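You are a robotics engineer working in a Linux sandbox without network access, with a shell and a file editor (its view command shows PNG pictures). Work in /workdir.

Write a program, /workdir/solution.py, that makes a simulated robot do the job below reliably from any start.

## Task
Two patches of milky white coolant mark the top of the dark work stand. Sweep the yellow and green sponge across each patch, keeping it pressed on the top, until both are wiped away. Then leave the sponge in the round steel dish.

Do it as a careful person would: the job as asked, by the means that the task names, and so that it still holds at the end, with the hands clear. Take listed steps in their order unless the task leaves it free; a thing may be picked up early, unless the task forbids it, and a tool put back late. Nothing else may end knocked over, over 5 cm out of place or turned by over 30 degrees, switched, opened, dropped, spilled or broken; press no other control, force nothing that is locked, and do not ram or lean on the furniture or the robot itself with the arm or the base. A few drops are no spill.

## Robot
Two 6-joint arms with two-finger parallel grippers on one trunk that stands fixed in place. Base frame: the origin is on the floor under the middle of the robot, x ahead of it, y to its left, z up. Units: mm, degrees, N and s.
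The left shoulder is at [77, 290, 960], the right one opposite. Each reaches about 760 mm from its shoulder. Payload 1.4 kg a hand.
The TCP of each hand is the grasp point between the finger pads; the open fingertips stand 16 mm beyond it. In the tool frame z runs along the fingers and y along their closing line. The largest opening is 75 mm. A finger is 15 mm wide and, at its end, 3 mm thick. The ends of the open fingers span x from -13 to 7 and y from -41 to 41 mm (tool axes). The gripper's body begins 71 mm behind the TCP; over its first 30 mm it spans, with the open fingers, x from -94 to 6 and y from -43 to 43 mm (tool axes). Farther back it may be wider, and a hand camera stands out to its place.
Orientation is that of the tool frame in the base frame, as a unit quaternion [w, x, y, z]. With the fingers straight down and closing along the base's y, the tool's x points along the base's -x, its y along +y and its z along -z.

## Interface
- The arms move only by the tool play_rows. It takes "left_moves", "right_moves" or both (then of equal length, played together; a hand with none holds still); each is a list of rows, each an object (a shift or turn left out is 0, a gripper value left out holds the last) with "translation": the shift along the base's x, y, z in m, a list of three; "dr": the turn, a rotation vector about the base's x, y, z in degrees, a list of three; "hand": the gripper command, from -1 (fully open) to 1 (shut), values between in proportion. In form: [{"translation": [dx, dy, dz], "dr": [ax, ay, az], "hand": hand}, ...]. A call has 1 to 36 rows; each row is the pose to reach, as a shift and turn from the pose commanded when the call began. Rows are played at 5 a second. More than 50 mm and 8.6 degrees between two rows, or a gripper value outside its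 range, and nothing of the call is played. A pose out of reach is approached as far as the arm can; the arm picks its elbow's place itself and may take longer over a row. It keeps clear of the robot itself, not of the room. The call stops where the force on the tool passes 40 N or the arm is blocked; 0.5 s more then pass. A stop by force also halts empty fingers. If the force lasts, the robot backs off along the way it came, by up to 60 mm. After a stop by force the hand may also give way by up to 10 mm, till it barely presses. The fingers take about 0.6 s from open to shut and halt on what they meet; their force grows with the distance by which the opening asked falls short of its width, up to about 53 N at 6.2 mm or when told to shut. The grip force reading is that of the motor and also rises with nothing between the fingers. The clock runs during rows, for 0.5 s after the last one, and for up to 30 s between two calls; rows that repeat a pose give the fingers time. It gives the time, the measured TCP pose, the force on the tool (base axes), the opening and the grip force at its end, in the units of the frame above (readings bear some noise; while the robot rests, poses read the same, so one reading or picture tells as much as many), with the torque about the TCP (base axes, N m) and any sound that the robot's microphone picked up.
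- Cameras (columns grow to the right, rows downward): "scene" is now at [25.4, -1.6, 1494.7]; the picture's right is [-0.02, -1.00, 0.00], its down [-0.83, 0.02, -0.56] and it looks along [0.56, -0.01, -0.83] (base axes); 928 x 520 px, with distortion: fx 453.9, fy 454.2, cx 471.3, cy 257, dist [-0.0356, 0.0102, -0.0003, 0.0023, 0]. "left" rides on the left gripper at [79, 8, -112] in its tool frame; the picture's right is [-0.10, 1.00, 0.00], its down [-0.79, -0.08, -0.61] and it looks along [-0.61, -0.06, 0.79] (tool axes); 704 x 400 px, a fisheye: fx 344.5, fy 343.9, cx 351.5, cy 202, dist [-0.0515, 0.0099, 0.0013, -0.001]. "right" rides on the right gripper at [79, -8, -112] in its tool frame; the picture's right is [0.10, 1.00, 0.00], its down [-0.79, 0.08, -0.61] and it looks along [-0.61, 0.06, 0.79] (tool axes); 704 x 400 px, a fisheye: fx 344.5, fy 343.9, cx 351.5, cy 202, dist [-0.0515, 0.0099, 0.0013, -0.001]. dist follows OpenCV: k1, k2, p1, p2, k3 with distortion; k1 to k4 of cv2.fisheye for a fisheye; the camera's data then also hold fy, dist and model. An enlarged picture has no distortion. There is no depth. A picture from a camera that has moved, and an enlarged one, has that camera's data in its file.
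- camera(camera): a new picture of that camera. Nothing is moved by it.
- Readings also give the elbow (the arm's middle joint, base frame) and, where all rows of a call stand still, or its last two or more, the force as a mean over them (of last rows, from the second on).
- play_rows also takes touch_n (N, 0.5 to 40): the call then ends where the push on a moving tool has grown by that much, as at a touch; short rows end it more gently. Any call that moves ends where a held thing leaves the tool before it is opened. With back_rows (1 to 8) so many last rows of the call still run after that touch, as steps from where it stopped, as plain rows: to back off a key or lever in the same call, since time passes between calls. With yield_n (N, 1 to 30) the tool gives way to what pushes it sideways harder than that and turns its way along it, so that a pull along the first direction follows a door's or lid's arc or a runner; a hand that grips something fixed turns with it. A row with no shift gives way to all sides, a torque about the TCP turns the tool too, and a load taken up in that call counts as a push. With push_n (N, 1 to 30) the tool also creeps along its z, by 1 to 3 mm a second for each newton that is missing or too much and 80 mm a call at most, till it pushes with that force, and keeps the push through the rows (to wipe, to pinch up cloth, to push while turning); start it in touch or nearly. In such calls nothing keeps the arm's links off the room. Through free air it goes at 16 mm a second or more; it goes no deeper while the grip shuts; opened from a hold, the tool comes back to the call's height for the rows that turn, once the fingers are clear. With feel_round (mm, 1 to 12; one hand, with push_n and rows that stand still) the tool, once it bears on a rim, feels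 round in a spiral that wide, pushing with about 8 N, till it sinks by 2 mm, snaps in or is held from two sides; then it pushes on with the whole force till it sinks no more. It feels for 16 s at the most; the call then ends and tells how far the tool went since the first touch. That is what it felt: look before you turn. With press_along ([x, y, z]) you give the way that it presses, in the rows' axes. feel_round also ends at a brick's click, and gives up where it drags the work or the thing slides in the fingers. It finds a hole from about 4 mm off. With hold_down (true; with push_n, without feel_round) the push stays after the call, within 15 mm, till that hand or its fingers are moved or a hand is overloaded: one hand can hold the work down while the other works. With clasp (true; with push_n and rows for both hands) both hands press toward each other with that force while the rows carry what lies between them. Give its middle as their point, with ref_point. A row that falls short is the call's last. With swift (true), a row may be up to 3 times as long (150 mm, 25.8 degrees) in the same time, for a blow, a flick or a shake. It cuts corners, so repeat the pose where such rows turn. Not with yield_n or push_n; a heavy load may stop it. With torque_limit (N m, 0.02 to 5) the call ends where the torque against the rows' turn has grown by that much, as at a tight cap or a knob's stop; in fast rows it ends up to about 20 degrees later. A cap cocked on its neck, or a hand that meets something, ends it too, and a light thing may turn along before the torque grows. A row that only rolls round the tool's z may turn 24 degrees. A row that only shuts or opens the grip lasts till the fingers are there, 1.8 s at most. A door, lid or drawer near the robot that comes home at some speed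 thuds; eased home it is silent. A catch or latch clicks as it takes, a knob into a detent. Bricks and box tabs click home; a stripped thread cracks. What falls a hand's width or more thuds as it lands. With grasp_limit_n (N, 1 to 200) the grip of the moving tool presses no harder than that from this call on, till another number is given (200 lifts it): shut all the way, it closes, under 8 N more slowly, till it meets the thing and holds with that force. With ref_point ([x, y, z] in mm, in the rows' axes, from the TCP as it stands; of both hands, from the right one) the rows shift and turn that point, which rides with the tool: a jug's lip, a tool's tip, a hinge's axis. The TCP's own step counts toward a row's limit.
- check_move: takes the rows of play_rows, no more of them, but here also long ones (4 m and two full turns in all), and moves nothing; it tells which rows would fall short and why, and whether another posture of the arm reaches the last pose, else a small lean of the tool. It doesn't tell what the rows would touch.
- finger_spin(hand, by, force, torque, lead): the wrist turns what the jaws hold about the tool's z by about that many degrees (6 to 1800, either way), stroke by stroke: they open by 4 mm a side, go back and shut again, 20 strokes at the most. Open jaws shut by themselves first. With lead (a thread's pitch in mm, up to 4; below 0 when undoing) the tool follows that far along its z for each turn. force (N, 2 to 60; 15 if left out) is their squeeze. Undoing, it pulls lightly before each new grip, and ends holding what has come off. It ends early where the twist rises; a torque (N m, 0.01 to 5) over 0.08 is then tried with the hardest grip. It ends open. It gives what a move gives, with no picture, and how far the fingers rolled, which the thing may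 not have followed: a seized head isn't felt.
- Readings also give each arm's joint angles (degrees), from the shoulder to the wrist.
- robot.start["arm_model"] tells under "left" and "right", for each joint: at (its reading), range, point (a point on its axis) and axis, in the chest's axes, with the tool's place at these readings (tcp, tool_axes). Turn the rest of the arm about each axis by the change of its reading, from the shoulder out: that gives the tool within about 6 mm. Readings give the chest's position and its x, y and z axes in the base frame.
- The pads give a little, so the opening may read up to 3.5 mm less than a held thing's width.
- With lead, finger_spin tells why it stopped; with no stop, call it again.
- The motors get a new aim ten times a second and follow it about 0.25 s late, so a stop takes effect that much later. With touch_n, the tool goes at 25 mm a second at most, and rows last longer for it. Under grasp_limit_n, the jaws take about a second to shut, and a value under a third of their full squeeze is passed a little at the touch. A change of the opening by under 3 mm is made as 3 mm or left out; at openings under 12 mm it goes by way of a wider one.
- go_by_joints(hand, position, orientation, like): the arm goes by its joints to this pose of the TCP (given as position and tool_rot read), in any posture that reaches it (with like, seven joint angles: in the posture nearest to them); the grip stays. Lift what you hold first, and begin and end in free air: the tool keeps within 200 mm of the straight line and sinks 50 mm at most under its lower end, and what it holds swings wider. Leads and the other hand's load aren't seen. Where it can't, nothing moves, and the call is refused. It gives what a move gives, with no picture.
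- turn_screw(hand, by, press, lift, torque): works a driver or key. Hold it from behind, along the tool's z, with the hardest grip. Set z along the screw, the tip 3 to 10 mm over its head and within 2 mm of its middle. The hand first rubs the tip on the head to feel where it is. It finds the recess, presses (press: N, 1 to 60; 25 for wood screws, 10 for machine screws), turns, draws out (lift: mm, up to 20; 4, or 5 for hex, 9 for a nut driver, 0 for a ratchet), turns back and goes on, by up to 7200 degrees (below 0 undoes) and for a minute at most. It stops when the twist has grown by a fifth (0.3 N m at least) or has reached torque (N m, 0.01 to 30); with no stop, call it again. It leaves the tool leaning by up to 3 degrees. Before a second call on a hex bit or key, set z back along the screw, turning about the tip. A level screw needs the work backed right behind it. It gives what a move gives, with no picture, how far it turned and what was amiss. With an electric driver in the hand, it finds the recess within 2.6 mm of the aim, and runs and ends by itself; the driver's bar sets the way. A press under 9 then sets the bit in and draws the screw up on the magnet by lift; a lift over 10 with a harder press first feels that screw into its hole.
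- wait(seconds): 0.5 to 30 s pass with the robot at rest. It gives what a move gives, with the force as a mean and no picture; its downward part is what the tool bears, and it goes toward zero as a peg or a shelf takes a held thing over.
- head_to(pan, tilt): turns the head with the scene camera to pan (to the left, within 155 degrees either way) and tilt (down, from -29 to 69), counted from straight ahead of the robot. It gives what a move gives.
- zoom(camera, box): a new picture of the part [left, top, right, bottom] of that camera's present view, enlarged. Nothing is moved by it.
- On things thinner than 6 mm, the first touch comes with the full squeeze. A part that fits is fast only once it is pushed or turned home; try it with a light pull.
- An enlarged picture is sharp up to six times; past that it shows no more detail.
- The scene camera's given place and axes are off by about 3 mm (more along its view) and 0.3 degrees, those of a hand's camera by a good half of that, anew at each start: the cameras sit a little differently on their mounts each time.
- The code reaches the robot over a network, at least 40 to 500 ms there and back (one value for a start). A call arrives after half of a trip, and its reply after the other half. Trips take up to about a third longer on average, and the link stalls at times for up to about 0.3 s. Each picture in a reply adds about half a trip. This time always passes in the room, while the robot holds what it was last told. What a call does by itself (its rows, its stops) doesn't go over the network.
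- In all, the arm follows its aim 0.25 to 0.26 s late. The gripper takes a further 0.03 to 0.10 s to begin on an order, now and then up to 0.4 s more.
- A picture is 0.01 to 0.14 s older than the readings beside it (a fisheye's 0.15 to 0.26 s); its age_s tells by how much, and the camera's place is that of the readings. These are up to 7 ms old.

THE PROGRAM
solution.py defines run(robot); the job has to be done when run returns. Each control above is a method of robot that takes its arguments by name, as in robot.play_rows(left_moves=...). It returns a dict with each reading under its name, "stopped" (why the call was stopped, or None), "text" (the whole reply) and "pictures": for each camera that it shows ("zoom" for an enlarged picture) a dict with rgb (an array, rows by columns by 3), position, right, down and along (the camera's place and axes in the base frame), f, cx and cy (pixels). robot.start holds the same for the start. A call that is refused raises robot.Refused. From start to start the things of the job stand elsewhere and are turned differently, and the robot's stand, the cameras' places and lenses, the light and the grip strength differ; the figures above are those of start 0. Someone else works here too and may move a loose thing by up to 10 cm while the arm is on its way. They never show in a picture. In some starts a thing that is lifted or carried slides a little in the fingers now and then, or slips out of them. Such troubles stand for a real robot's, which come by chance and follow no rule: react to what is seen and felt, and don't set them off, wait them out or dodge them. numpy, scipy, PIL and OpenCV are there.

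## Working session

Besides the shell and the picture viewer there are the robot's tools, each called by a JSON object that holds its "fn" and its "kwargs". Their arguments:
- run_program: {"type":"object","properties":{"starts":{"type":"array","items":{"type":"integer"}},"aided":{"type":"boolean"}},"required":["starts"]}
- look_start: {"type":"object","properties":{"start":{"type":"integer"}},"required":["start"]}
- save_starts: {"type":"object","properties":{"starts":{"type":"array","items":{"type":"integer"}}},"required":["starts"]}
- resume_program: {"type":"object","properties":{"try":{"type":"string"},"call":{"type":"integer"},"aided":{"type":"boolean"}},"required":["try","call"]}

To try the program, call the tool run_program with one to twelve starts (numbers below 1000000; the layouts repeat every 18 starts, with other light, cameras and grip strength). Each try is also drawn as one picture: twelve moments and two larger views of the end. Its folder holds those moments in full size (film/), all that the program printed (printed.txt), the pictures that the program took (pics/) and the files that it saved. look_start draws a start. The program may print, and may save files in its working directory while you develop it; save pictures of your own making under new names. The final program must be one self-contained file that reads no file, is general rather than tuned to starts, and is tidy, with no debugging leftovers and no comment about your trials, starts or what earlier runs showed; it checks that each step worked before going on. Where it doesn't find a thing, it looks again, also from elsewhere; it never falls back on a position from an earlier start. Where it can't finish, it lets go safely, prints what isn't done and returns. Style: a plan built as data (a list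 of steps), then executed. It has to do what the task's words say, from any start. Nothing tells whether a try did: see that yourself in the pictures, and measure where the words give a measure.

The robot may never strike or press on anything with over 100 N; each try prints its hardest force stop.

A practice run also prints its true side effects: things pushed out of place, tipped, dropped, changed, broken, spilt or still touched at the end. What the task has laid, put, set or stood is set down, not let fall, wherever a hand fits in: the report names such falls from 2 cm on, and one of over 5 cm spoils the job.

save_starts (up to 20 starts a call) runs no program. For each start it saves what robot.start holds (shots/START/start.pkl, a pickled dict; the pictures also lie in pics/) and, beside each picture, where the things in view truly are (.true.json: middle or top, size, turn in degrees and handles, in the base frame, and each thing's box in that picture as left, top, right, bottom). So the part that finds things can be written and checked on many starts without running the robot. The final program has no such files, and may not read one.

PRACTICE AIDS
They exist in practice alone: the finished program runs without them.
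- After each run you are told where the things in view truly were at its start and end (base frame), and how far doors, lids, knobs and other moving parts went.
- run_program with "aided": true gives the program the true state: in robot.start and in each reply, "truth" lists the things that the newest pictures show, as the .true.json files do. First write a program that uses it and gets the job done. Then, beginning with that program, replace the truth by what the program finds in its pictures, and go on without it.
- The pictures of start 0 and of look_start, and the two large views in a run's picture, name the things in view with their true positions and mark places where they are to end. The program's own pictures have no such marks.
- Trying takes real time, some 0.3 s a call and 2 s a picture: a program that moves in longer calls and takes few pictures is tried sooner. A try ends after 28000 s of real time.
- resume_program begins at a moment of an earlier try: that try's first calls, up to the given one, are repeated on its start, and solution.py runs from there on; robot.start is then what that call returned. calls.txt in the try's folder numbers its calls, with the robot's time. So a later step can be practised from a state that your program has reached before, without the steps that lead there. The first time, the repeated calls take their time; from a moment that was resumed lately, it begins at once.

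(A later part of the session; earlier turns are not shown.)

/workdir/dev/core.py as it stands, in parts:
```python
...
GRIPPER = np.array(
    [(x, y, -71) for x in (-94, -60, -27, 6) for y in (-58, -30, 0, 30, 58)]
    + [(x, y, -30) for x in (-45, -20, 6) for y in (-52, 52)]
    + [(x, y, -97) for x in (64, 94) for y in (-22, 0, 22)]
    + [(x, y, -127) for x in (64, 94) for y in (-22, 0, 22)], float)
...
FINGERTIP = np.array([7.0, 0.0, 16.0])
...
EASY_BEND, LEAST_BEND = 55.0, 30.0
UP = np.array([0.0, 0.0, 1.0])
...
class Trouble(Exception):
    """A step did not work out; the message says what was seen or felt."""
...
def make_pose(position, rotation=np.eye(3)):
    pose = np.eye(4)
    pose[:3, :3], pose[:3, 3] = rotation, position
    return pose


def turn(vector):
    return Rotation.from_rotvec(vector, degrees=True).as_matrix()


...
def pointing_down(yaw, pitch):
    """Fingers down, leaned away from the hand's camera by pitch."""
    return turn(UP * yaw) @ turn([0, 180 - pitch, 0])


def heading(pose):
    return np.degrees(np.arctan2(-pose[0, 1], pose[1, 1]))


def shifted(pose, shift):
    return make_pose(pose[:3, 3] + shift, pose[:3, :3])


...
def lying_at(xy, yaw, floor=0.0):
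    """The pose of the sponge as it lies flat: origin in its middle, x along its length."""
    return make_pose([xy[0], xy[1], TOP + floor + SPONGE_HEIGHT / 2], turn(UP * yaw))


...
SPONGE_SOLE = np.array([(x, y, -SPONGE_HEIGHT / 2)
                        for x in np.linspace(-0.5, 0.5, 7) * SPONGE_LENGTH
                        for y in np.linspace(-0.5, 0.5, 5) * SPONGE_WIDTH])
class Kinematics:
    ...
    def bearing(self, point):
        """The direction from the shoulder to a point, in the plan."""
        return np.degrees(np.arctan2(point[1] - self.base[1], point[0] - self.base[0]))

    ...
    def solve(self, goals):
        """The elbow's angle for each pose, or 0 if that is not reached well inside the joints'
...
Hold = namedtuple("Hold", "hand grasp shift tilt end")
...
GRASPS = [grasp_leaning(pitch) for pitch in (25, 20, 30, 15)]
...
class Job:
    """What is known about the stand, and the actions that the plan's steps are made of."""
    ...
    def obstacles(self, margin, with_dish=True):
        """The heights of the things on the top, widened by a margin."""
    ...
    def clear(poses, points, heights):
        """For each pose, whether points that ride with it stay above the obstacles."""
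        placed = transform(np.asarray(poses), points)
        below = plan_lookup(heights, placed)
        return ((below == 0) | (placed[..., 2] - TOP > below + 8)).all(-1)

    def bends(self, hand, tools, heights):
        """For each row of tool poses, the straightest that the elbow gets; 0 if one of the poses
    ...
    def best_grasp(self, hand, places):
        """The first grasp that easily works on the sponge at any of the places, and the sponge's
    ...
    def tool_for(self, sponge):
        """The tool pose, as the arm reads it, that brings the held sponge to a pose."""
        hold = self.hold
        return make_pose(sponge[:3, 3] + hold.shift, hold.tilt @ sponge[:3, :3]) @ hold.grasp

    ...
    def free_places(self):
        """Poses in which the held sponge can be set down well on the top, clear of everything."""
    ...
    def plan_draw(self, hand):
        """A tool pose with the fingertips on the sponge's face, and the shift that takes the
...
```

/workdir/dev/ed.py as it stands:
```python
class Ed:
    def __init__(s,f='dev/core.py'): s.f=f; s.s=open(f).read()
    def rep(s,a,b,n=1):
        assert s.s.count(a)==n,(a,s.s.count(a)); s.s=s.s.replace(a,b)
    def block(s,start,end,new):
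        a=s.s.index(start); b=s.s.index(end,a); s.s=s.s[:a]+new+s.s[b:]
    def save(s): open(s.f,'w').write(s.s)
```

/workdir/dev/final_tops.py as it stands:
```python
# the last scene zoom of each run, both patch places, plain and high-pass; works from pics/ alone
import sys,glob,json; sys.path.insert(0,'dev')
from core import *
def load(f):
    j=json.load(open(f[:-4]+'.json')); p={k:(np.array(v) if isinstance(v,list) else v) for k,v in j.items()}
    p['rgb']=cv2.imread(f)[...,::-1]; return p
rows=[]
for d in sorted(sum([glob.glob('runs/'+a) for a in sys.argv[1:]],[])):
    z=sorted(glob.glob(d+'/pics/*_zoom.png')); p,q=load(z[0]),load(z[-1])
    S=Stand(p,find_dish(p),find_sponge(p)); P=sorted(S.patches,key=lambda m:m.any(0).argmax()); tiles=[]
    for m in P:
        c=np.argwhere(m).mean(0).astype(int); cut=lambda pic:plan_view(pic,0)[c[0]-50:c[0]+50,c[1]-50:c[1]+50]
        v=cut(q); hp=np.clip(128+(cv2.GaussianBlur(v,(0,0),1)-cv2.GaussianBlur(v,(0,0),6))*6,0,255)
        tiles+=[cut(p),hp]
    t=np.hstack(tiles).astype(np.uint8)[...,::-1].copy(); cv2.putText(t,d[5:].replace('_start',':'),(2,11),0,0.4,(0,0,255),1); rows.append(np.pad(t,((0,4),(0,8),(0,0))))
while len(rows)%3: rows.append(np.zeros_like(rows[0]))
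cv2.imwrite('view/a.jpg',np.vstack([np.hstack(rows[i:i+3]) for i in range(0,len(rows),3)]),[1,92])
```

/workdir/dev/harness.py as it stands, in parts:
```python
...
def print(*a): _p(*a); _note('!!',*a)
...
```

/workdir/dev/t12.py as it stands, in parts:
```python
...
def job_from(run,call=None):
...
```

{"fn": "run_program", "kwargs": {"starts": [57,58,59,60,61,62,63,64,65,66,67,47]}}

```text
start 57: the program ran to its end; ended at 335 s after 203 calls; force stops 0; side effects: none; picture: runs/025_start57/film.png
truly, at the start (base frame, mm): sponge middle [542.0, -72.0, 736.0]; steel parts dish middle [464.0, 178.0, 741.0], turned -124.0 degrees; stepped steel shaft middle [600.0, -228.0, 762.0], turned 120.0 degrees; hex key middle [665.0, -140.0, 722.0], turned -80.0 degrees; cast angle bracket middle [621.0, 51.0, 742.0], turned -108.0 degrees; stepped steel shaft middle [715.0, -225.0, 762.0], turned -90.0 degrees; cast angle bracket middle [619.0, 151.0, 742.0], turned -69.0 degrees; stepped steel shaft middle [715.0, -60.0, 762.0], turned -60.0 degrees; dark work stand middle [525.0, 0.0, 360.0], turned -90.0 degrees; round aluminium billet middle [705.0, 20.0, 740.0], turned -30.0 degrees
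truly, at the end (base frame, mm): sponge middle [465.0, 171.0, 750.0]; steel parts dish middle [464.0, 178.0, 741.0], turned -124.0 degrees; low pedestal fan rotor middle [186.0, 621.0, 900.0], turned to 0.0 degrees (shut 0.0, open 360.0); stepped steel shaft middle [600.0, -228.0, 762.0], turned 120.0 degrees
truly, parts that move: low pedestal fan rotor turns from 0 (shut) to 360 (open) degrees: 0 at the start, 0 to 0 on the way, 0 at the end
Done: both patches are wiped away and the sponge lies in the dish.

start 58: the program ran to its end; ended at 329 s after 249 calls; force stops 0; side effects: none; picture: runs/025_start58/film.png
truly, at the start (base frame, mm): sponge middle [618.0, -48.0, 736.0]; steel parts dish middle [438.0, 152.0, 741.0], turned -11.0 degrees; stepped steel shaft middle [650.0, -228.0, 762.0], turned 120.0 degrees; hex key middle [715.0, -140.0, 722.0], turned -80.0 degrees
truly, at the end (base frame, mm): sponge middle [442.0, 145.0, 750.0]; steel parts dish middle [438.0, 152.0, 741.0], turned -11.0 degrees; low pedestal fan rotor middle [236.0, 621.0, 900.0], turned to 0.0 degrees (shut 0.0, open 360.0)
truly, parts that move: low pedestal fan rotor turns from 0 (shut) to 360 (open) degrees: 0 at the start, 0 to 0 on the way, 0 at the end
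Done: both patches are wiped away and the sponge lies in the dish.

start 59: the program ran to its end; ended at 221 s after 128 calls; force stops 0; side effects: none; picture: runs/025_start59/film.png
truly, at the start (base frame, mm): sponge middle [475.0, -3.0, 736.0]; steel parts dish middle [322.0, 158.0, 741.0], turned 67.0 degrees; cast angle bracket middle [569.0, 151.0, 742.0], turned -69.0 degrees; stepped steel shaft middle [550.0, -228.0, 762.0], turned 120.0 degrees; cast angle bracket middle [571.0, 51.0, 742.0], turned -108.0 degrees; hex key middle [615.0, -140.0, 722.0], turned -80.0 degrees; round aluminium billet middle [660.0, 200.0, 740.0], turned 30.0 degrees; turned pulley middle [655.0, 110.0, 733.0], turned 0.0 degrees; stepped steel shaft middle [665.0, -225.0, 762.0], turned -90.0 degrees; stepped steel shaft middle [665.0, -60.0, 762.0], turned -60.0 degrees; round aluminium billet middle [655.0, 20.0, 740.0], turned -30.0 degrees; dark work stand middle [475.0, 0.0, 360.0], turned -90.0 degrees
truly, at the end (base frame, mm): sponge middle [327.0, 156.0, 750.0]; steel parts dish middle [322.0, 158.0, 741.0], turned 67.0 degrees; low pedestal fan rotor middle [136.0, 621.0, 900.0], turned to 0.0 degrees (shut 0.0, open 360.0); stepped steel shaft middle [550.0, -228.0, 762.0], turned 120.0 degrees; cast angle bracket middle [569.0, 151.0, 742.0], turned -69.0 degrees
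truly, parts that move: low pedestal fan rotor turns from 0 (shut) to 360 (open) degrees: 0 at the start, 0 to 0 on the way, 0 at the end
Done: both patches are wiped away and the sponge lies in the dish.

start 60: the program ran to its end; ended at 311 s after 199 calls; force stops 0; side effects: none; picture: runs/025_start60/film.png
truly, at the start (base frame, mm): sponge middle [515.0, -31.0, 736.0]; steel parts dish middle [414.0, 200.0, 741.0], turned -166.0 degrees; stepped steel shaft middle [550.0, -178.0, 762.0], turned 120.0 degrees; hex key middle [615.0, -90.0, 722.0], turned -80.0 degrees; stepped steel shaft middle [665.0, -175.0, 762.0], turned -90.0 degrees; cast angle bracket middle [569.0, 201.0, 742.0], turned -69.0 degrees; cast angle bracket middle [571.0, 101.0, 742.0], turned -108.0 degrees; stepped steel shaft middle [665.0, -10.0, 762.0], turned -60.0 degrees; turned pulley middle [655.0, 160.0, 733.0], turned 0.0 degrees; round aluminium billet middle [660.0, 250.0, 740.0], turned 30.0 degrees; round aluminium billet middle [655.0, 70.0, 740.0], turned -30.0 degrees; dark work stand middle [475.0, 50.0, 360.0], turned -90.0 degrees
truly, at the end (base frame, mm): sponge middle [418.0, 195.0, 750.0]; steel parts dish middle [414.0, 200.0, 741.0], turned -166.0 degrees; stepped steel shaft middle [550.0, -178.0, 762.0], turned 120.0 degrees; low pedestal fan rotor middle [136.0, 671.0, 900.0], turned to 0.0 degrees (shut 0.0, open 360.0); cast angle bracket middle [569.0, 201.0, 742.0], turned -69.0 degrees
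truly, parts that move: low pedestal fan rotor turns from 0 (shut) to 360 (open) degrees: 0 at the start, 0 to 0 on the way, 0 at the end
Done: both patches are wiped away and the sponge lies in the dish.

start 61: the program ran to its end; ended at 279 s after 214 calls; force stops 0; side effects: none; picture: runs/025_start61/film.png
truly, at the start (base frame, mm): sponge middle [558.0, -28.0, 736.0]; steel parts dish middle [426.0, 194.0, 741.0], turned 176.0 degrees; stepped steel shaft middle [600.0, -178.0, 762.0], turned 120.0 degrees; cast angle bracket middle [619.0, 201.0, 742.0], turned -69.0 degrees; cast angle bracket middle [621.0, 101.0, 742.0], turned -108.0 degrees; hex key middle [665.0, -90.0, 722.0], turned -80.0 degrees; dark work stand middle [525.0, 50.0, 360.0], turned -90.0 degrees; stepped steel shaft middle [715.0, -175.0, 762.0], turned -90.0 degrees; turned pulley middle [705.0, 160.0, 733.0], turned 0.0 degrees; round aluminium billet middle [710.0, 250.0, 740.0], turned 30.0 degrees; round aluminium billet middle [705.0, 70.0, 740.0], turned -30.0 degrees; stepped steel shaft middle [715.0, -10.0, 762.0], turned -60.0 degrees
truly, at the end (base frame, mm): sponge middle [428.0, 189.0, 750.0]; steel parts dish middle [426.0, 194.0, 741.0], turned 176.0 degrees; low pedestal fan rotor middle [186.0, 671.0, 900.0], turned to 0.0 degrees (shut 0.0, open 360.0); stepped steel shaft middle [600.0, -178.0, 762.0], turned 120.0 degrees
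truly, parts that move: low pedestal fan rotor turns from 0 (shut) to 360 (open) degrees: 0 at the start, 0 to 0 on the way, 0 at the end
Done: both patches are wiped away and the sponge lies in the dish.

start 62: the program ran to its end; ended at 283 s after 212 calls; force stops 0; side effects: none; picture: runs/025_start62/film.png
truly, at the start (base frame, mm): sponge middle [512.0, 11.0, 736.0]; steel parts dish middle [400.0, 232.0, 741.0], turned 38.0 degrees; stepped steel shaft middle [600.0, -178.0, 762.0], turned 120.0 degrees; cast angle bracket middle [619.0, 201.0, 742.0], turned -69.0 degrees; cast angle bracket middle [621.0, 101.0, 742.0], turned -108.0 degrees; hex key middle [665.0, -90.0, 722.0], turned -80.0 degrees; dark work stand middle [525.0, 50.0, 360.0], turned -90.0 degrees
truly, at the end (base frame, mm): sponge middle [402.0, 229.0, 750.0]; steel parts dish middle [400.0, 232.0, 741.0], turned 38.0 degrees; low pedestal fan rotor middle [186.0, 671.0, 900.0], turned to 0.0 degrees (shut 0.0, open 360.0); stepped steel shaft middle [600.0, -178.0, 762.0], turned 120.0 degrees
truly, parts that move: low pedestal fan rotor turns from 0 (shut) to 360 (open) degrees: 0 at the start, 0 to 0 on the way, 0 at the end
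Done: both patches are wiped away and the sponge lies in the dish.

start 63: the program ran to its end; ended at 292 s after 207 calls; force stops 0; side effects: none; picture: runs/025_start63/film.png
truly, at the start (base frame, mm): sponge middle [643.0, -162.0, 736.0]; steel parts dish middle [538.0, 132.0, 741.0], turned -88.0 degrees; stepped steel shaft middle [650.0, -278.0, 762.0], turned 120.0 degrees
truly, at the end (base frame, mm): sponge middle [546.0, 131.0, 750.0]; steel parts dish middle [538.0, 132.0, 741.0], turned -88.0 degrees; low pedestal fan rotor middle [236.0, 571.0, 900.0], turned to 0.0 degrees (shut 0.0, open 360.0)
truly, parts that move: low pedestal fan rotor turns from 0 (shut) to 360 (open) degrees: 0 at the start, 0 to 0 on the way, 0 at the end
Done: both patches are wiped away and the sponge lies in the dish.

start 64: the program ran to its end; ended at 290 s after 223 calls; force stops 0; side effects: none; picture: runs/025_start64/film.png
truly, at the start (base frame, mm): sponge middle [618.0, -3.0, 736.0]; steel parts dish middle [469.0, 242.0, 741.0], turned -177.0 degrees; cast angle bracket middle [669.0, 201.0, 742.0], turned -69.0 degrees; cast angle bracket middle [671.0, 101.0, 742.0], turned -108.0 degrees
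truly, at the end (base frame, mm): sponge middle [474.0, 242.0, 750.0]; steel parts dish middle [469.0, 242.0, 741.0], turned -177.0 degrees; low pedestal fan rotor middle [236.0, 671.0, 900.0], turned to 0.0 degrees (shut 0.0, open 360.0)
truly, parts that move: low pedestal fan rotor turns from 0 (shut) to 360 (open) degrees: 0 at the start, 0 to 0 on the way, 0 at the end
Done: both patches are wiped away and the sponge lies in the dish.

start 65: the program ran to its end; ended at 307 s after 213 calls; force stops 0; side effects: none; picture: runs/025_start65/film.png
truly, at the start (base frame, mm): sponge middle [619.0, -113.0, 736.0]; steel parts dish middle [442.0, 103.0, 741.0], turned -111.0 degrees; cast angle bracket middle [669.0, 101.0, 742.0], turned -69.0 degrees; cast angle bracket middle [671.0, 1.0, 742.0], turned -108.0 degrees; dark work stand middle [575.0, -50.0, 360.0], turned -90.0 degrees
truly, at the end (base frame, mm): sponge middle [443.0, 95.0, 750.0]; steel parts dish middle [442.0, 103.0, 741.0], turned -111.0 degrees; low pedestal fan rotor middle [236.0, 571.0, 900.0], turned to 0.0 degrees (shut 0.0, open 360.0)
truly, parts that move: low pedestal fan rotor turns from 0 (shut) to 360 (open) degrees: 0 at the start, 0 to 0 on the way, 0 at the end
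Done: both patches are wiped away and the sponge lies in the dish.

start 66: the program ran to its end; ended at 338 s after 212 calls; force stops 0; side effects: none; picture: runs/025_start66/film.png
truly, at the start (base frame, mm): sponge middle [627.0, -41.0, 736.0]; steel parts dish middle [453.0, 172.0, 741.0], turned 105.0 degrees; cast angle bracket middle [669.0, 151.0, 742.0], turned -69.0 degrees; cast angle bracket middle [671.0, 51.0, 742.0], turned -108.0 degrees; stepped steel shaft middle [650.0, -228.0, 762.0], turned 120.0 degrees
truly, at the end (base frame, mm): sponge middle [461.0, 176.0, 750.0]; steel parts dish middle [453.0, 172.0, 741.0], turned 105.0 degrees; low pedestal fan rotor middle [236.0, 621.0, 900.0], turned to 0.0 degrees (shut 0.0, open 360.0)
truly, parts that move: low pedestal fan rotor turns from 0 (shut) to 360 (open) degrees: 0 at the start, 0 to 0 on the way, 0 at the end
Done: both patches are wiped away and the sponge lies in the dish.

start 67: the program ran to its end; ended at 256 s after 197 calls; force stops 0; side effects: none; picture: runs/025_start67/film.png
truly, at the start (base frame, mm): sponge middle [567.0, -109.0, 736.0]; steel parts dish middle [464.0, 173.0, 741.0], turned 150.0 degrees; stepped steel shaft middle [600.0, -228.0, 762.0], turned 120.0 degrees; hex key middle [665.0, -140.0, 722.0], turned -80.0 degrees; stepped steel shaft middle [715.0, -225.0, 762.0], turned -90.0 degrees
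truly, at the end (base frame, mm): sponge middle [466.0, 165.0, 750.0]; steel parts dish middle [464.0, 173.0, 741.0], turned 150.0 degrees; low pedestal fan rotor middle [186.0, 621.0, 900.0], turned to 0.0 degrees (shut 0.0, open 360.0); stepped steel shaft middle [600.0, -228.0, 762.0], turned 120.0 degrees
truly, parts that move: low pedestal fan rotor turns from 0 (shut) to 360 (open) degrees: 0 at the start, 0 to 0 on the way, 0 at the end
Done: both patches are wiped away and the sponge lies in the dish.

start 47: the program ran to its end; ended at 262 s after 210 calls; force stops 0; side effects: none; picture: runs/025_start47/film.png
truly, at the start (base frame, mm): sponge middle [619.0, -113.0, 736.0]; steel parts dish middle [442.0, 103.0, 741.0], turned -111.0 degrees
truly, at the end (base frame, mm): sponge middle [444.0, 95.0, 750.0]; steel parts dish middle [442.0, 103.0, 741.0], turned -111.0 degrees; low pedestal fan rotor middle [236.0, 571.0, 900.0], turned to 0.0 degrees (shut 0.0, open 360.0)
truly, parts that move: low pedestal fan rotor turns from 0 (shut) to 360 (open) degrees: 0 at the start, 0 to 0 on the way, 0 at the end
Done: both patches are wiped away and the sponge lies in the dish.
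```

```bash
cd /workdir && python3 dev/final_tops.py '025_*' && cat > dev/t32.py <<'EOF'
import sys,pickle,glob,numpy as np
for d in sorted(sum([glob.glob('runs/'+a) for a in sys.argv[1:]],[])):
    log=pickle.load(open(d+'/log.pkl','rb')); F=(0,); notes=[]
    for i,(n,k,r) in enumerate(log):
        if n!='play_rows': continue
        h='left' if 'left_moves' in k else 'right'; f=np.linalg.norm(r[h+'_contact_force']); F=max(F,(round(f),i+1,k['who'][:14]))
        if r['stopped'] and not k['who'].startswith('grip'): notes.append(f"{i+1}:{k['who'][:10]} stop")
        if 'holds' in k['who']: notes.append(f"{i+1}:regrip")
        if 'sound' in r['text'] or 'heard' in r['text']: notes.append(f"{i+1}:SOUND")
        if k['who'].startswith(('wipe','carry','settle<lift','settle<touch','lower<touch')) and (r[h+'_finger_gap']>34 or r[h+'_grip_force']<5): notes.append(f"{i+1}:slack")
    T=open(d+'/trace.txt').read().split('\n')
    print(d[5:],'maxF',F,'ends',[int(l.split()[1]) for l in T if 'find_sponge_end' in l and 'None' not in l],'rem',[l.split()[1] for l in T if l.startswith('    remains')],'nofit',sum('fit_sponge None' in l for l in T),notes)
EOF
python3 dev/t32.py '025_*' | sed 's/, /,/g'
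```

```text
025_start47 maxF (14,8,'approach<draw_') ends [94,85,83,85,85,87,83,84,93,82,81] rem ['0','0'] nofit 0 ['58:slack']
025_start57 maxF (14,78,'relax<lift<wip') ends [92,82,82,82,82,82,82,81,93,80,80] rem ['0','0'] nofit 0 []
025_start58 maxF (14,80,'wipe') ends [83,74,72,76,76,78,79,77,79,77,77,86,77,77] rem ['0','95','0','0'] nofit 0 []
025_start59 maxF (12,97,'carry<lower_in') ends [86,79,79,80,81,81,81,82] rem ['0','0'] nofit 0 []
025_start60 maxF (11,106,'relax<lift<wip') ends [94,82,82,82,83,83,83,82,82,73,74] rem ['0','0'] nofit 0 []
025_start61 maxF (13,116,'relax<lift<wip') ends [89,86,82,85,83,86,83,83,93,88,82] rem ['0','0'] nofit 0 []
025_start62 maxF (16,112,'relax<lift<wip') ends [86,79,79,80,80,81,79,78,91,85,80] rem ['0','0'] nofit 0 []
025_start63 maxF (14,8,'approach<draw_') ends [86,79,73,73,73,74,73,72,89,82,82] rem ['0','0'] nofit 0 []
025_start64 maxF (14,8,'approach<draw_') ends [72,66,65,66,66,67,66,62,96,83,82] rem ['0','0'] nofit 0 []
025_start65 maxF (16,102,'wipe') ends [103,95,95,95,95,96,95,94,76,71,71] rem ['0','0'] nofit 0 []
025_start66 maxF (13,121,'carry<show_pat') ends [84,76,76,76,77,78,77,76,96,83,83] rem ['0','0'] nofit 0 []
025_start67 maxF (15,101,'carry<show_pat') ends [89,84,83,84,84,85,86,81,88,80,80] rem ['0','0'] nofit 0 []
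```

View /workdir/view/a.jpg

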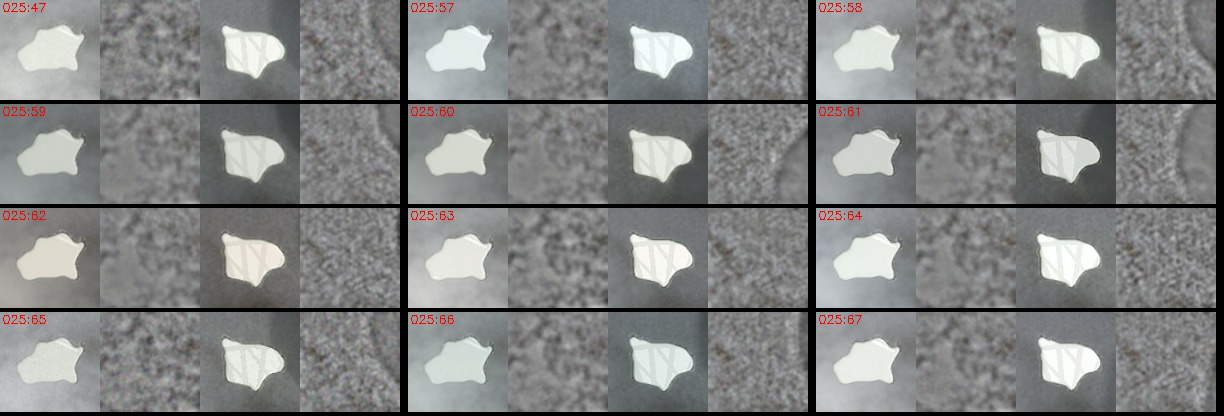

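```bash
cd /workdir && cat > dev/t33.py <<'EOF'
import sys; sys.path.insert(0,'dev')
from t12 import *
for r in sys.argv[1:]:
    J=job_from(r); s0=J.sponge.copy(); H=J.obstacles(2); out=[]; n=0
    for dist,ang in product((50,95),range(0,360,30)):
        J.sponge=shifted(s0,turn(UP*ang)@[dist,0,0])
        if not J.clear([J.sponge],SPONGE_SOLE,H).all(): continue
        n+=1
        if not any(J.best_grasp(h,[J.sponge]) or J.plan_draw(h) for h in J.hands[::-1]): out.append(J.sponge[:2,3].round().astype(int).tolist())
    print(r,s0[:2,3].round(),n,'free; unreachable:',out,flush=True)
EOF
(timeout 550 python3 dev/t33.py 024_start45 024_start46 024_start47 > /tmp/a1 &  timeout 550 python3 dev/t33.py 024_start48 025_start58 024_start54 > /tmp/a2 & timeout 550 python3 dev/t33.py 024_start55 024_start51 024_start50 > /tmp/a3; wait); cat /tmp/a1 /tmp/a2 /tmp/a3
python3 - <<'EOF'
import pickle,glob,numpy as np
for d in sorted(glob.glob('/workdir/runs/01[6-9]_*')+glob.glob('/workdir/runs/02[1-3]_*')):
    log=pickle.load(open(d+'/log.pkl','rb')); first=None
    for n,k,r in log:
        if any(w in k['who'] for w in('lower','grip<pick_up')): break
        for t in r.get('truth') or []:
            if t['name']=='sponge':
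                c=np.array(t['centre']); first=c if first is None else first
    if first is not None and np.linalg.norm(c-first)>8: print(d[-11:],first,'->',c)
EOF
```

```text
024_start45 [ 637. -159.] 15 free; unreachable: [[594, -184], [662, -203]]
024_start46 [619.  -0.] 16 free; unreachable: []
024_start47 [ 622. -110.] 16 free; unreachable: []
024_start48 [630. -41.] 16 free; unreachable: [[678, -124]]
025_start58 [617. -43.] 16 free; unreachable: [[617, -138]]
024_start54 [569. -69.] 20 free; unreachable: [[617, -152]]
024_start55 [ 571. -131.] 13 free; unreachable: []
024_start51 [531. -90.] 17 free; unreachable: []
024_start50 [553. -68.] 16 free; unreachable: [[648, -68]]
```

```bash
cd /workdir && cat > dev/t34.py <<'EOF'
import sys; sys.path.insert(0,'dev')
from t12 import *
for r,xy in (('024_start45',(594,-184)),('024_start45',(662,-203)),('024_start48',(678,-124)),('025_start58',(617,-138)),('024_start54',(617,-152)),('024_start50',(648,-68))):
    J=job_from(r); J.sponge=lying_at(xy,heading(J.sponge)); h=J.hands[1]; b=h.model.bearing(xy)
    tools=[make_pose(J.sponge[:3,3]+turn(UP*b)@[a,0,16]-pointing_down(b,p)@FINGERTIP,pointing_down(b,p)) for a,p in product((8,-8),range(20,51,5))]
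    T=[(t,shifted(t,UP*28)) for t in tools]
    print(r,xy,'yaw',round(heading(J.sponge)),'clear',J.clear(np.array(T),GRIPPER,J.obstacles(10)).all(1).astype(int),'bend',h.model.solve(tools)[0].round().astype(int)[:7],'ok',J.plan_draw(h) is not None)
    H=J.obstacles(4); print('   sole clear',[int(J.clear([shifted(J.sponge,turn(UP*b)@[-d,0,0])],SPONGE_SOLE,H).all()) for d in (0,20,40,60,90,120)],'grasp',[J.best_grasp(h,[shifted(J.sponge,turn(UP*b)@[-d,0,0])]) is not None for d in (25,75,125,175,225)])
EOF
python3 dev/t34.py
```

```text
024_start45 (594, -184) yaw 87 clear [0 0 0 0 0 0 0 0 0 0 0 0 0 0] bend [ 45  60  71  81  89  96 102] ok False
   sole clear [1, 1, 0, 1, 1, 1] grasp [False, True, True, True, True]
024_start45 (662, -203) yaw 87 clear [0 0 0 0 0 0 0 0 0 0 0 0 0 0] bend [ 0  0 21 48 61 71 79] ok False
   sole clear [0, 0, 0, 0, 0, 1] grasp [False, False, False, True, True]
024_start48 (678, -124) yaw 9 clear [1 1 1 1 1 1 1 1 1 1 1 1 0 0] bend [ 0  0  0  0 37 53 64] ok False
   sole clear [0, 0, 1, 1, 1, 1] grasp [False, False, False, True, True]
025_start58 (617, -138) yaw 18 clear [0 0 0 0 0 0 0 0 0 0 0 0 0 0] bend [ 0 34 53 66 76 84 91] ok False
   sole clear [1, 1, 1, 1, 1, 1] grasp [False, False, True, True, True]
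024_start54 (617, -152) yaw 89 clear [0 0 0 0 0 0 0 0 0 0 0 0 0 0] bend [ 0 38 56 68 77 85 92] ok False
   sole clear [0, 0, 0, 1, 1, 1] grasp [False, False, True, True, True]
024_start50 (648, -68) yaw 70 clear [1 1 1 1 1 1 1 1 1 1 1 1 1 1] bend [ 0  0  0  0 47 60 69] ok False
   sole clear [1, 0, 1, 1, 1, 1] grasp [False, False, True, True, True]
```

```bash
cd /workdir && cp dev/core.py dev/core_v5.py && cat > /tmp/e8.py <<'EOF'
import sys; sys.path.insert(0,'dev')
from ed import Ed
e=Ed()
e.rep('''        for along, pitch in product((8, -8), range(20, 51, 5)):
            lean = pointing_down(bearing, pitch)
''','''        for swing, along, pitch in product((0, 25, -25, 45, -45), (8, -8), range(20, 51, 5)):
            lean = pointing_down(bearing + swing, pitch)
''')
e.rep('''        places = places[self.clear(places, SPONGE_SOLE, self.obstacles(22))]
        tools = [[self.tool_for(shifted(place, UP * up)) for up in (0, 40)] for place in places]
        places = places[self.bends(self.hold.hand, tools, self.obstacles(15)) >= EASY_BEND]
        if not len(places):
''','''        if len(places):
            places = places[self.clear(places, SPONGE_SOLE, self.obstacles(22))]
        if len(places):
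            tools = [[self.tool_for(shifted(place, UP * up)) for up in (0, 40)] for place in places]
            places = places[self.bends(self.hold.hand, tools, self.obstacles(15)) >= EASY_BEND]
        if not len(places):
''')
e.save()
EOF
python3 /tmp/e8.py; python3 dev/t34.py | grep -o "^0.*) \|ok .*" | paste - -; cat > dev/t35.py <<'EOF'
# the draw plan on the real starts must be unchanged
import sys; sys.path.insert(0,'dev')
from t12 import *
import core_v5,glob
for d in sorted(glob.glob('runs/024_*'))+['runs/025_start57','runs/025_start58','runs/025_start59','runs/025_start60','runs/025_start61','runs/025_start62']:
    J=job_from(d[5:]); a=J.plan_draw(J.hands[1]); b=core_v5.Job.plan_draw(J,J.hands[1])
    print(d[-2:],'same' if (a is None and b is None) or (a is not None and b is not None and np.allclose(a[0],b[0]) and np.allclose(a[1],b[1])) else 'DIFF',end='; ')
EOF
python3 dev/t35.py
```

```text
024_start45 (594, -184) 	ok True
024_start45 (662, -203) 	ok True
024_start48 (678, -124) 	ok False
025_start58 (617, -138) 	ok True
024_start54 (617, -152) 	ok True
024_start50 (648, -68) 	ok False
45 same; 46 same; 47 same; 48 same; 49 same; 50 same; 51 same; 52 same; 53 same; 54 same; 55 same; 56 same; 57 same; 58 same; 59 same; 60 same; 61 same; 62 same; 
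```

```bash
cd /workdir && cat > /tmp/e9.py <<'EOF'
import sys; sys.path.insert(0,'dev')
from ed import Ed
e=Ed()
e.block('''        places = np.array([lying_at(xy, yaw) for yaw in range(-90, 91, 15)''','''        if not len(places):
            raise Trouble("there is no free place''','''        places = np.reshape([lying_at(xy, yaw) for yaw in range(-90, 91, 15) for xy in spots],
                            (-1, 4, 4))
        places = places[self.clear(places, SPONGE_SOLE, self.obstacles(22))]
        tools = np.reshape([self.tool_for(shifted(place, UP * up))
                            for place in places for up in (0, 40)], (-1, 2, 4, 4))
        places = places[self.bends(self.hold.hand, tools, self.obstacles(15)) >= EASY_BEND]
''')
e.rep('''WELL_INSIDE = 16.0
TALLEST = 90
''','''TALLEST = 90

# The sponge lies flat in the dish when their middles are no farther apart than this.
WELL_INSIDE = 16.0
''')
e.save()
EOF
python3 /tmp/e9.py && awk 'length>100{print FNR": "length}' dev/core.py; python3 - <<'EOF'
import sys; sys.path.insert(0,'/workdir/dev')
import os; os.chdir('/workdir')
from t12 import *
import core_v5
J=job_from('025_start58'); J.unwiped=dict(enumerate(J.unwiped)); J.hold=Hold(J.hands[1],GRASPS[0],np.zeros(3),np.eye(3),0)
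print(np.allclose(J.free_places(),core_v5.Job.free_places(J)),len(J.free_places()))
J.stand.inset*=0
try: J.free_places()
except Trouble as t: print('Trouble:',t)
EOF
cp dev/core.py solution.py; sed -n 1,50p solution.py; sed -n '/def fetch/,$p' solution.py; grep -n "open(\|pickle\|truth\|print(" solution.py
```

```text
True 74
Trouble: there is no free place for the sponge
"""Wipe the two coolant patches off the work stand with the sponge, then leave it in the dish.

Lengths are in mm, angles in degrees and forces in N. A pose is a 4 x 4 matrix in the base frame.
"""
from collections import namedtuple
from itertools import product

import cv2
import numpy as np
from scipy import ndimage
from scipy.optimize import least_squares
from scipy.spatial.transform import Rotation

# Sizes of the furniture and of the things of the job.
TOP = 720.0
SPONGE_LENGTH, SPONGE_WIDTH, SPONGE_HEIGHT = 95.0, 65.0, 32.0
SPONGE_CORNER, SPONGE_GREEN = 7.5, 4.0
DISH_RADIUS, DISH_HEIGHT, DISH_FLOOR = 74.0, 42.0, 15.0
TALLEST = 90

# The sponge lies flat in the dish when their middles are no farther apart than this.
WELL_INSIDE = 16.0

# The least greenness, in grey levels, of the sponge's scouring face.
GREEN = 8

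# The plan view covers what the arms can reach, at one pixel a millimetre.
PLAN_ORIGIN = np.array([200.0, -360.0])
PLAN_SHAPE = (660, 720)

# Points on the outside of the gripper and of its camera, in the tool frame.
GRIPPER = np.array(
    [(x, y, -71) for x in (-94, -60, -27, 6) for y in (-58, -30, 0, 30, 58)]
    + [(x, y, -30) for x in (-45, -20, 6) for y in (-52, 52)]
    + [(x, y, -97) for x in (64, 94) for y in (-22, 0, 22)]
    + [(x, y, -127) for x in (64, 94) for y in (-22, 0, 22)], float)
OPEN_FINGERS = np.array([(x, side * y, z) for y, z in ((40, 16), (45, -8))
                         for x in (-13, 7) for side in (-1, 1)], float)
FINGERTIP = np.array([7.0, 0.0, 16.0])
TIP_HEIGHT = 12.0
OPEN, PINCH, SHUT = -1.0, 0.2, 0.9

# Stages of the way down to a grasp, as distances from it along the fingers.
HOVER, POISED, CENTRED, ENTERED = 60.0, 42.0, 34.0, 11.0

# Elbow angles: the arm is steady down to the first one, and still of some use down to the second.
EASY_BEND, LEAST_BEND = 55.0, 30.0

UP = np.array([0.0, 0.0, 1.0])
DIRECTIONS = np.array([(np.cos(a), np.sin(a)) for a in np.radians(np.arange(0, 360, 5))])
    def fetch(self, target):
        """Gets the sponge into a hand that can work with it at a point; the other hand helps."""
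        near, far = self.nearest_first(target)
        for _ in range(6):
            if self.hold and (self.hold.hand is near or self.reaches(target)):
                return
            if self.hold:
                place = self.meeting_place(near)
                self.carry(place)
                self.set_down(place)
            self.survey()
            if not any(self.pick_up(hand) or self.draw_nearer(hand) for hand in (near, far)):
                break
        raise Trouble("the sponge lies out of reach")

    def place_in_dish(self):
        """The pose in the dish's middle that is reached with the least turn of the sponge."""
        here = heading(self.held_pose())
        places = [lying_at(self.dish, yaw)
                  for yaw in sorted(range(-90, 91, 10), key=lambda yaw: abs(yaw - here))]
        tools = [[self.tool_for(shifted(place, UP * up)) for up in (DISH_FLOOR, 70)]
                 for place in places]
        best = self.easiest(self.hold.hand, tools, self.obstacles(12))
        if best is None:
            raise Trouble("the dish cannot be reached with this grasp")
        return places[best]

    def lower_into_dish(self):
        """Brings the held sponge over the dish, following it if it is moved, and sets it down."""
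        for _ in range(4):
            place = self.place_in_dish()
            self.carry(place, int(DISH_HEIGHT) + 18)
            self.hold.hand.settle(self.tool_for(shifted(place, UP * (DISH_HEIGHT + 10))), (3, 3, 5))
            if not self.dish_has_moved():
                return self.set_down(shifted(place, UP * DISH_FLOOR))
        raise Trouble("the dish does not stay in its place")

    def off_dish(self):
        """How far from the dish's middle a new survey finds the sponge."""
        self.survey()
        return np.linalg.norm(self.sponge[:2, 3] - self.dish)

    def push_off_rim(self):
        """Passes the fingertips just over the dish's rim, so that a sponge caught on it slides
        down: into the dish if that is nearer, else onto the top."""
        sponge = find_sponge(self.look(), DISH_HEIGHT - 12)
        middle = (self.sponge if sponge is None else sponge)[:2, 3]
        distance = np.linalg.norm(middle - self.dish)
        outward = (middle - self.dish) / distance
        inside = distance < DISH_RADIUS + 10
        radii = (distance + 72, 25) if inside else (distance - 72, DISH_RADIUS + 25)
        tips = [np.r_[self.dish + radius * outward, TOP + DISH_HEIGHT + 12] for radius in radii]
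        for hand in self.nearest_first(self.dish):
            leans = [pointing_down(hand.model.bearing(self.dish), pitch) for pitch in (10, 25, 40)]
            tools = [[make_pose(tip - lean @ FINGERTIP, lean) for tip in tips] for lean in leans]
            best = self.easiest(hand, tools, self.obstacles(10))
            if best is not None:
                first, last = tools[best]
                self.approach(hand, shifted(first, UP * 35))
                hand.grip(SHUT)
                for tool in [first] + path_between(first, last, 15):
                    hand.settle(tool, (4, 4, 3))
                hand.move(shifted(hand.aim, UP * 50), 10)
                hand.grip(OPEN)
                return

    def recover(self):
        """Sets a held sponge down on a free place, opens the jaws and clears the hands."""
        if self.hold and self.hold.hand.holds():
            places = self.free_places()
            place = places[int(self.efforts(places).argmin())]
            self.carry(place)
            self.set_down(place)
        self.hold = None
        for hand in self.hands:
            if hand.pose[2, 3] < TOP + 55:
                self.let_go(hand, GRASPS[0])
            elif hand.reading("finger_gap") < 70:
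                hand.grip(OPEN)
            hand.park()

    # The steps of the plan. Each first sees to what it needs, so it can be begun again.

    def find_things(self):
        self.survey()
        self.unwiped = {number: plan_points(grown(patch, 3))
                        for number, patch in enumerate(self.patches)}

    def wipe_patch(self, number):
        self.fetch(self.unwiped[number].mean(0))
        self.wipe(self.unwiped[number])
        del self.unwiped[number]

    def wipe_remains(self):
        for _ in range(3):
            for number in list(self.unwiped):
                self.wipe_patch(number)
            if not (self.hold and self.show_patches()):
                self.recover()
            self.note_remains()
            if not self.unwiped:
                return
        raise Trouble("coolant is still seen on the top")

    def put_sponge_in_dish(self):
        if not self.hold and WELL_INSIDE < self.off_dish() < DISH_RADIUS + 70:
            self.push_off_rim()
        if self.hold or self.off_dish() > DISH_RADIUS:
            self.fetch(self.dish)
            self.lower_into_dish()
        if self.off_dish() > WELL_INSIDE:
            raise Trouble("the sponge does not lie in the dish")


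Step = namedtuple("Step", "aim action arguments attempts")

PLAN = [
    Step("find the patches, the sponge and the dish", Job.find_things, (), 2),
    Step("wipe the right patch", Job.wipe_patch, (0,), 8),
    Step("wipe the left patch", Job.wipe_patch, (1,), 8),
    Step("make sure that no coolant is left", Job.wipe_remains, (), 4),
    Step("leave the sponge in the dish", Job.put_sponge_in_dish, (), 8),
]
RECOVERY = Step("let go and clear the hands", Job.recover, (), 3)


def attempt(job, step):
    """Runs a step's action once and tells whether it worked."""
    try:
        step.action(job, *step.arguments)
    except Trouble as trouble:
        print(f"Trying to {step.aim}: {trouble}.")
        return False
    return True


def carry_out(job, step):
    """Tries a step until it works, clearing the hands after each failure; False if it does not."""
    for _ in range(step.attempts):
        if attempt(job, step):
            return True
        if step is not RECOVERY:
            carry_out(job, RECOVERY)
    return False


def run(robot):
    job = Job(robot)
    for index, step in enumerate(PLAN):
        if not carry_out(job, step):
            print("Not done: " + "; ".join(left.aim for left in PLAN[index:]) + ".")
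            return
    print("Done: both patches are wiped away and the sponge lies in the dish.")
1160:        print(f"Trying to {step.aim}: {trouble}.")
1179:            print("Not done: " + "; ".join(left.aim for left in PLAN[index:]) + ".")
1181:    print("Done: both patches are wiped away and the sponge lies in the dish.")
```

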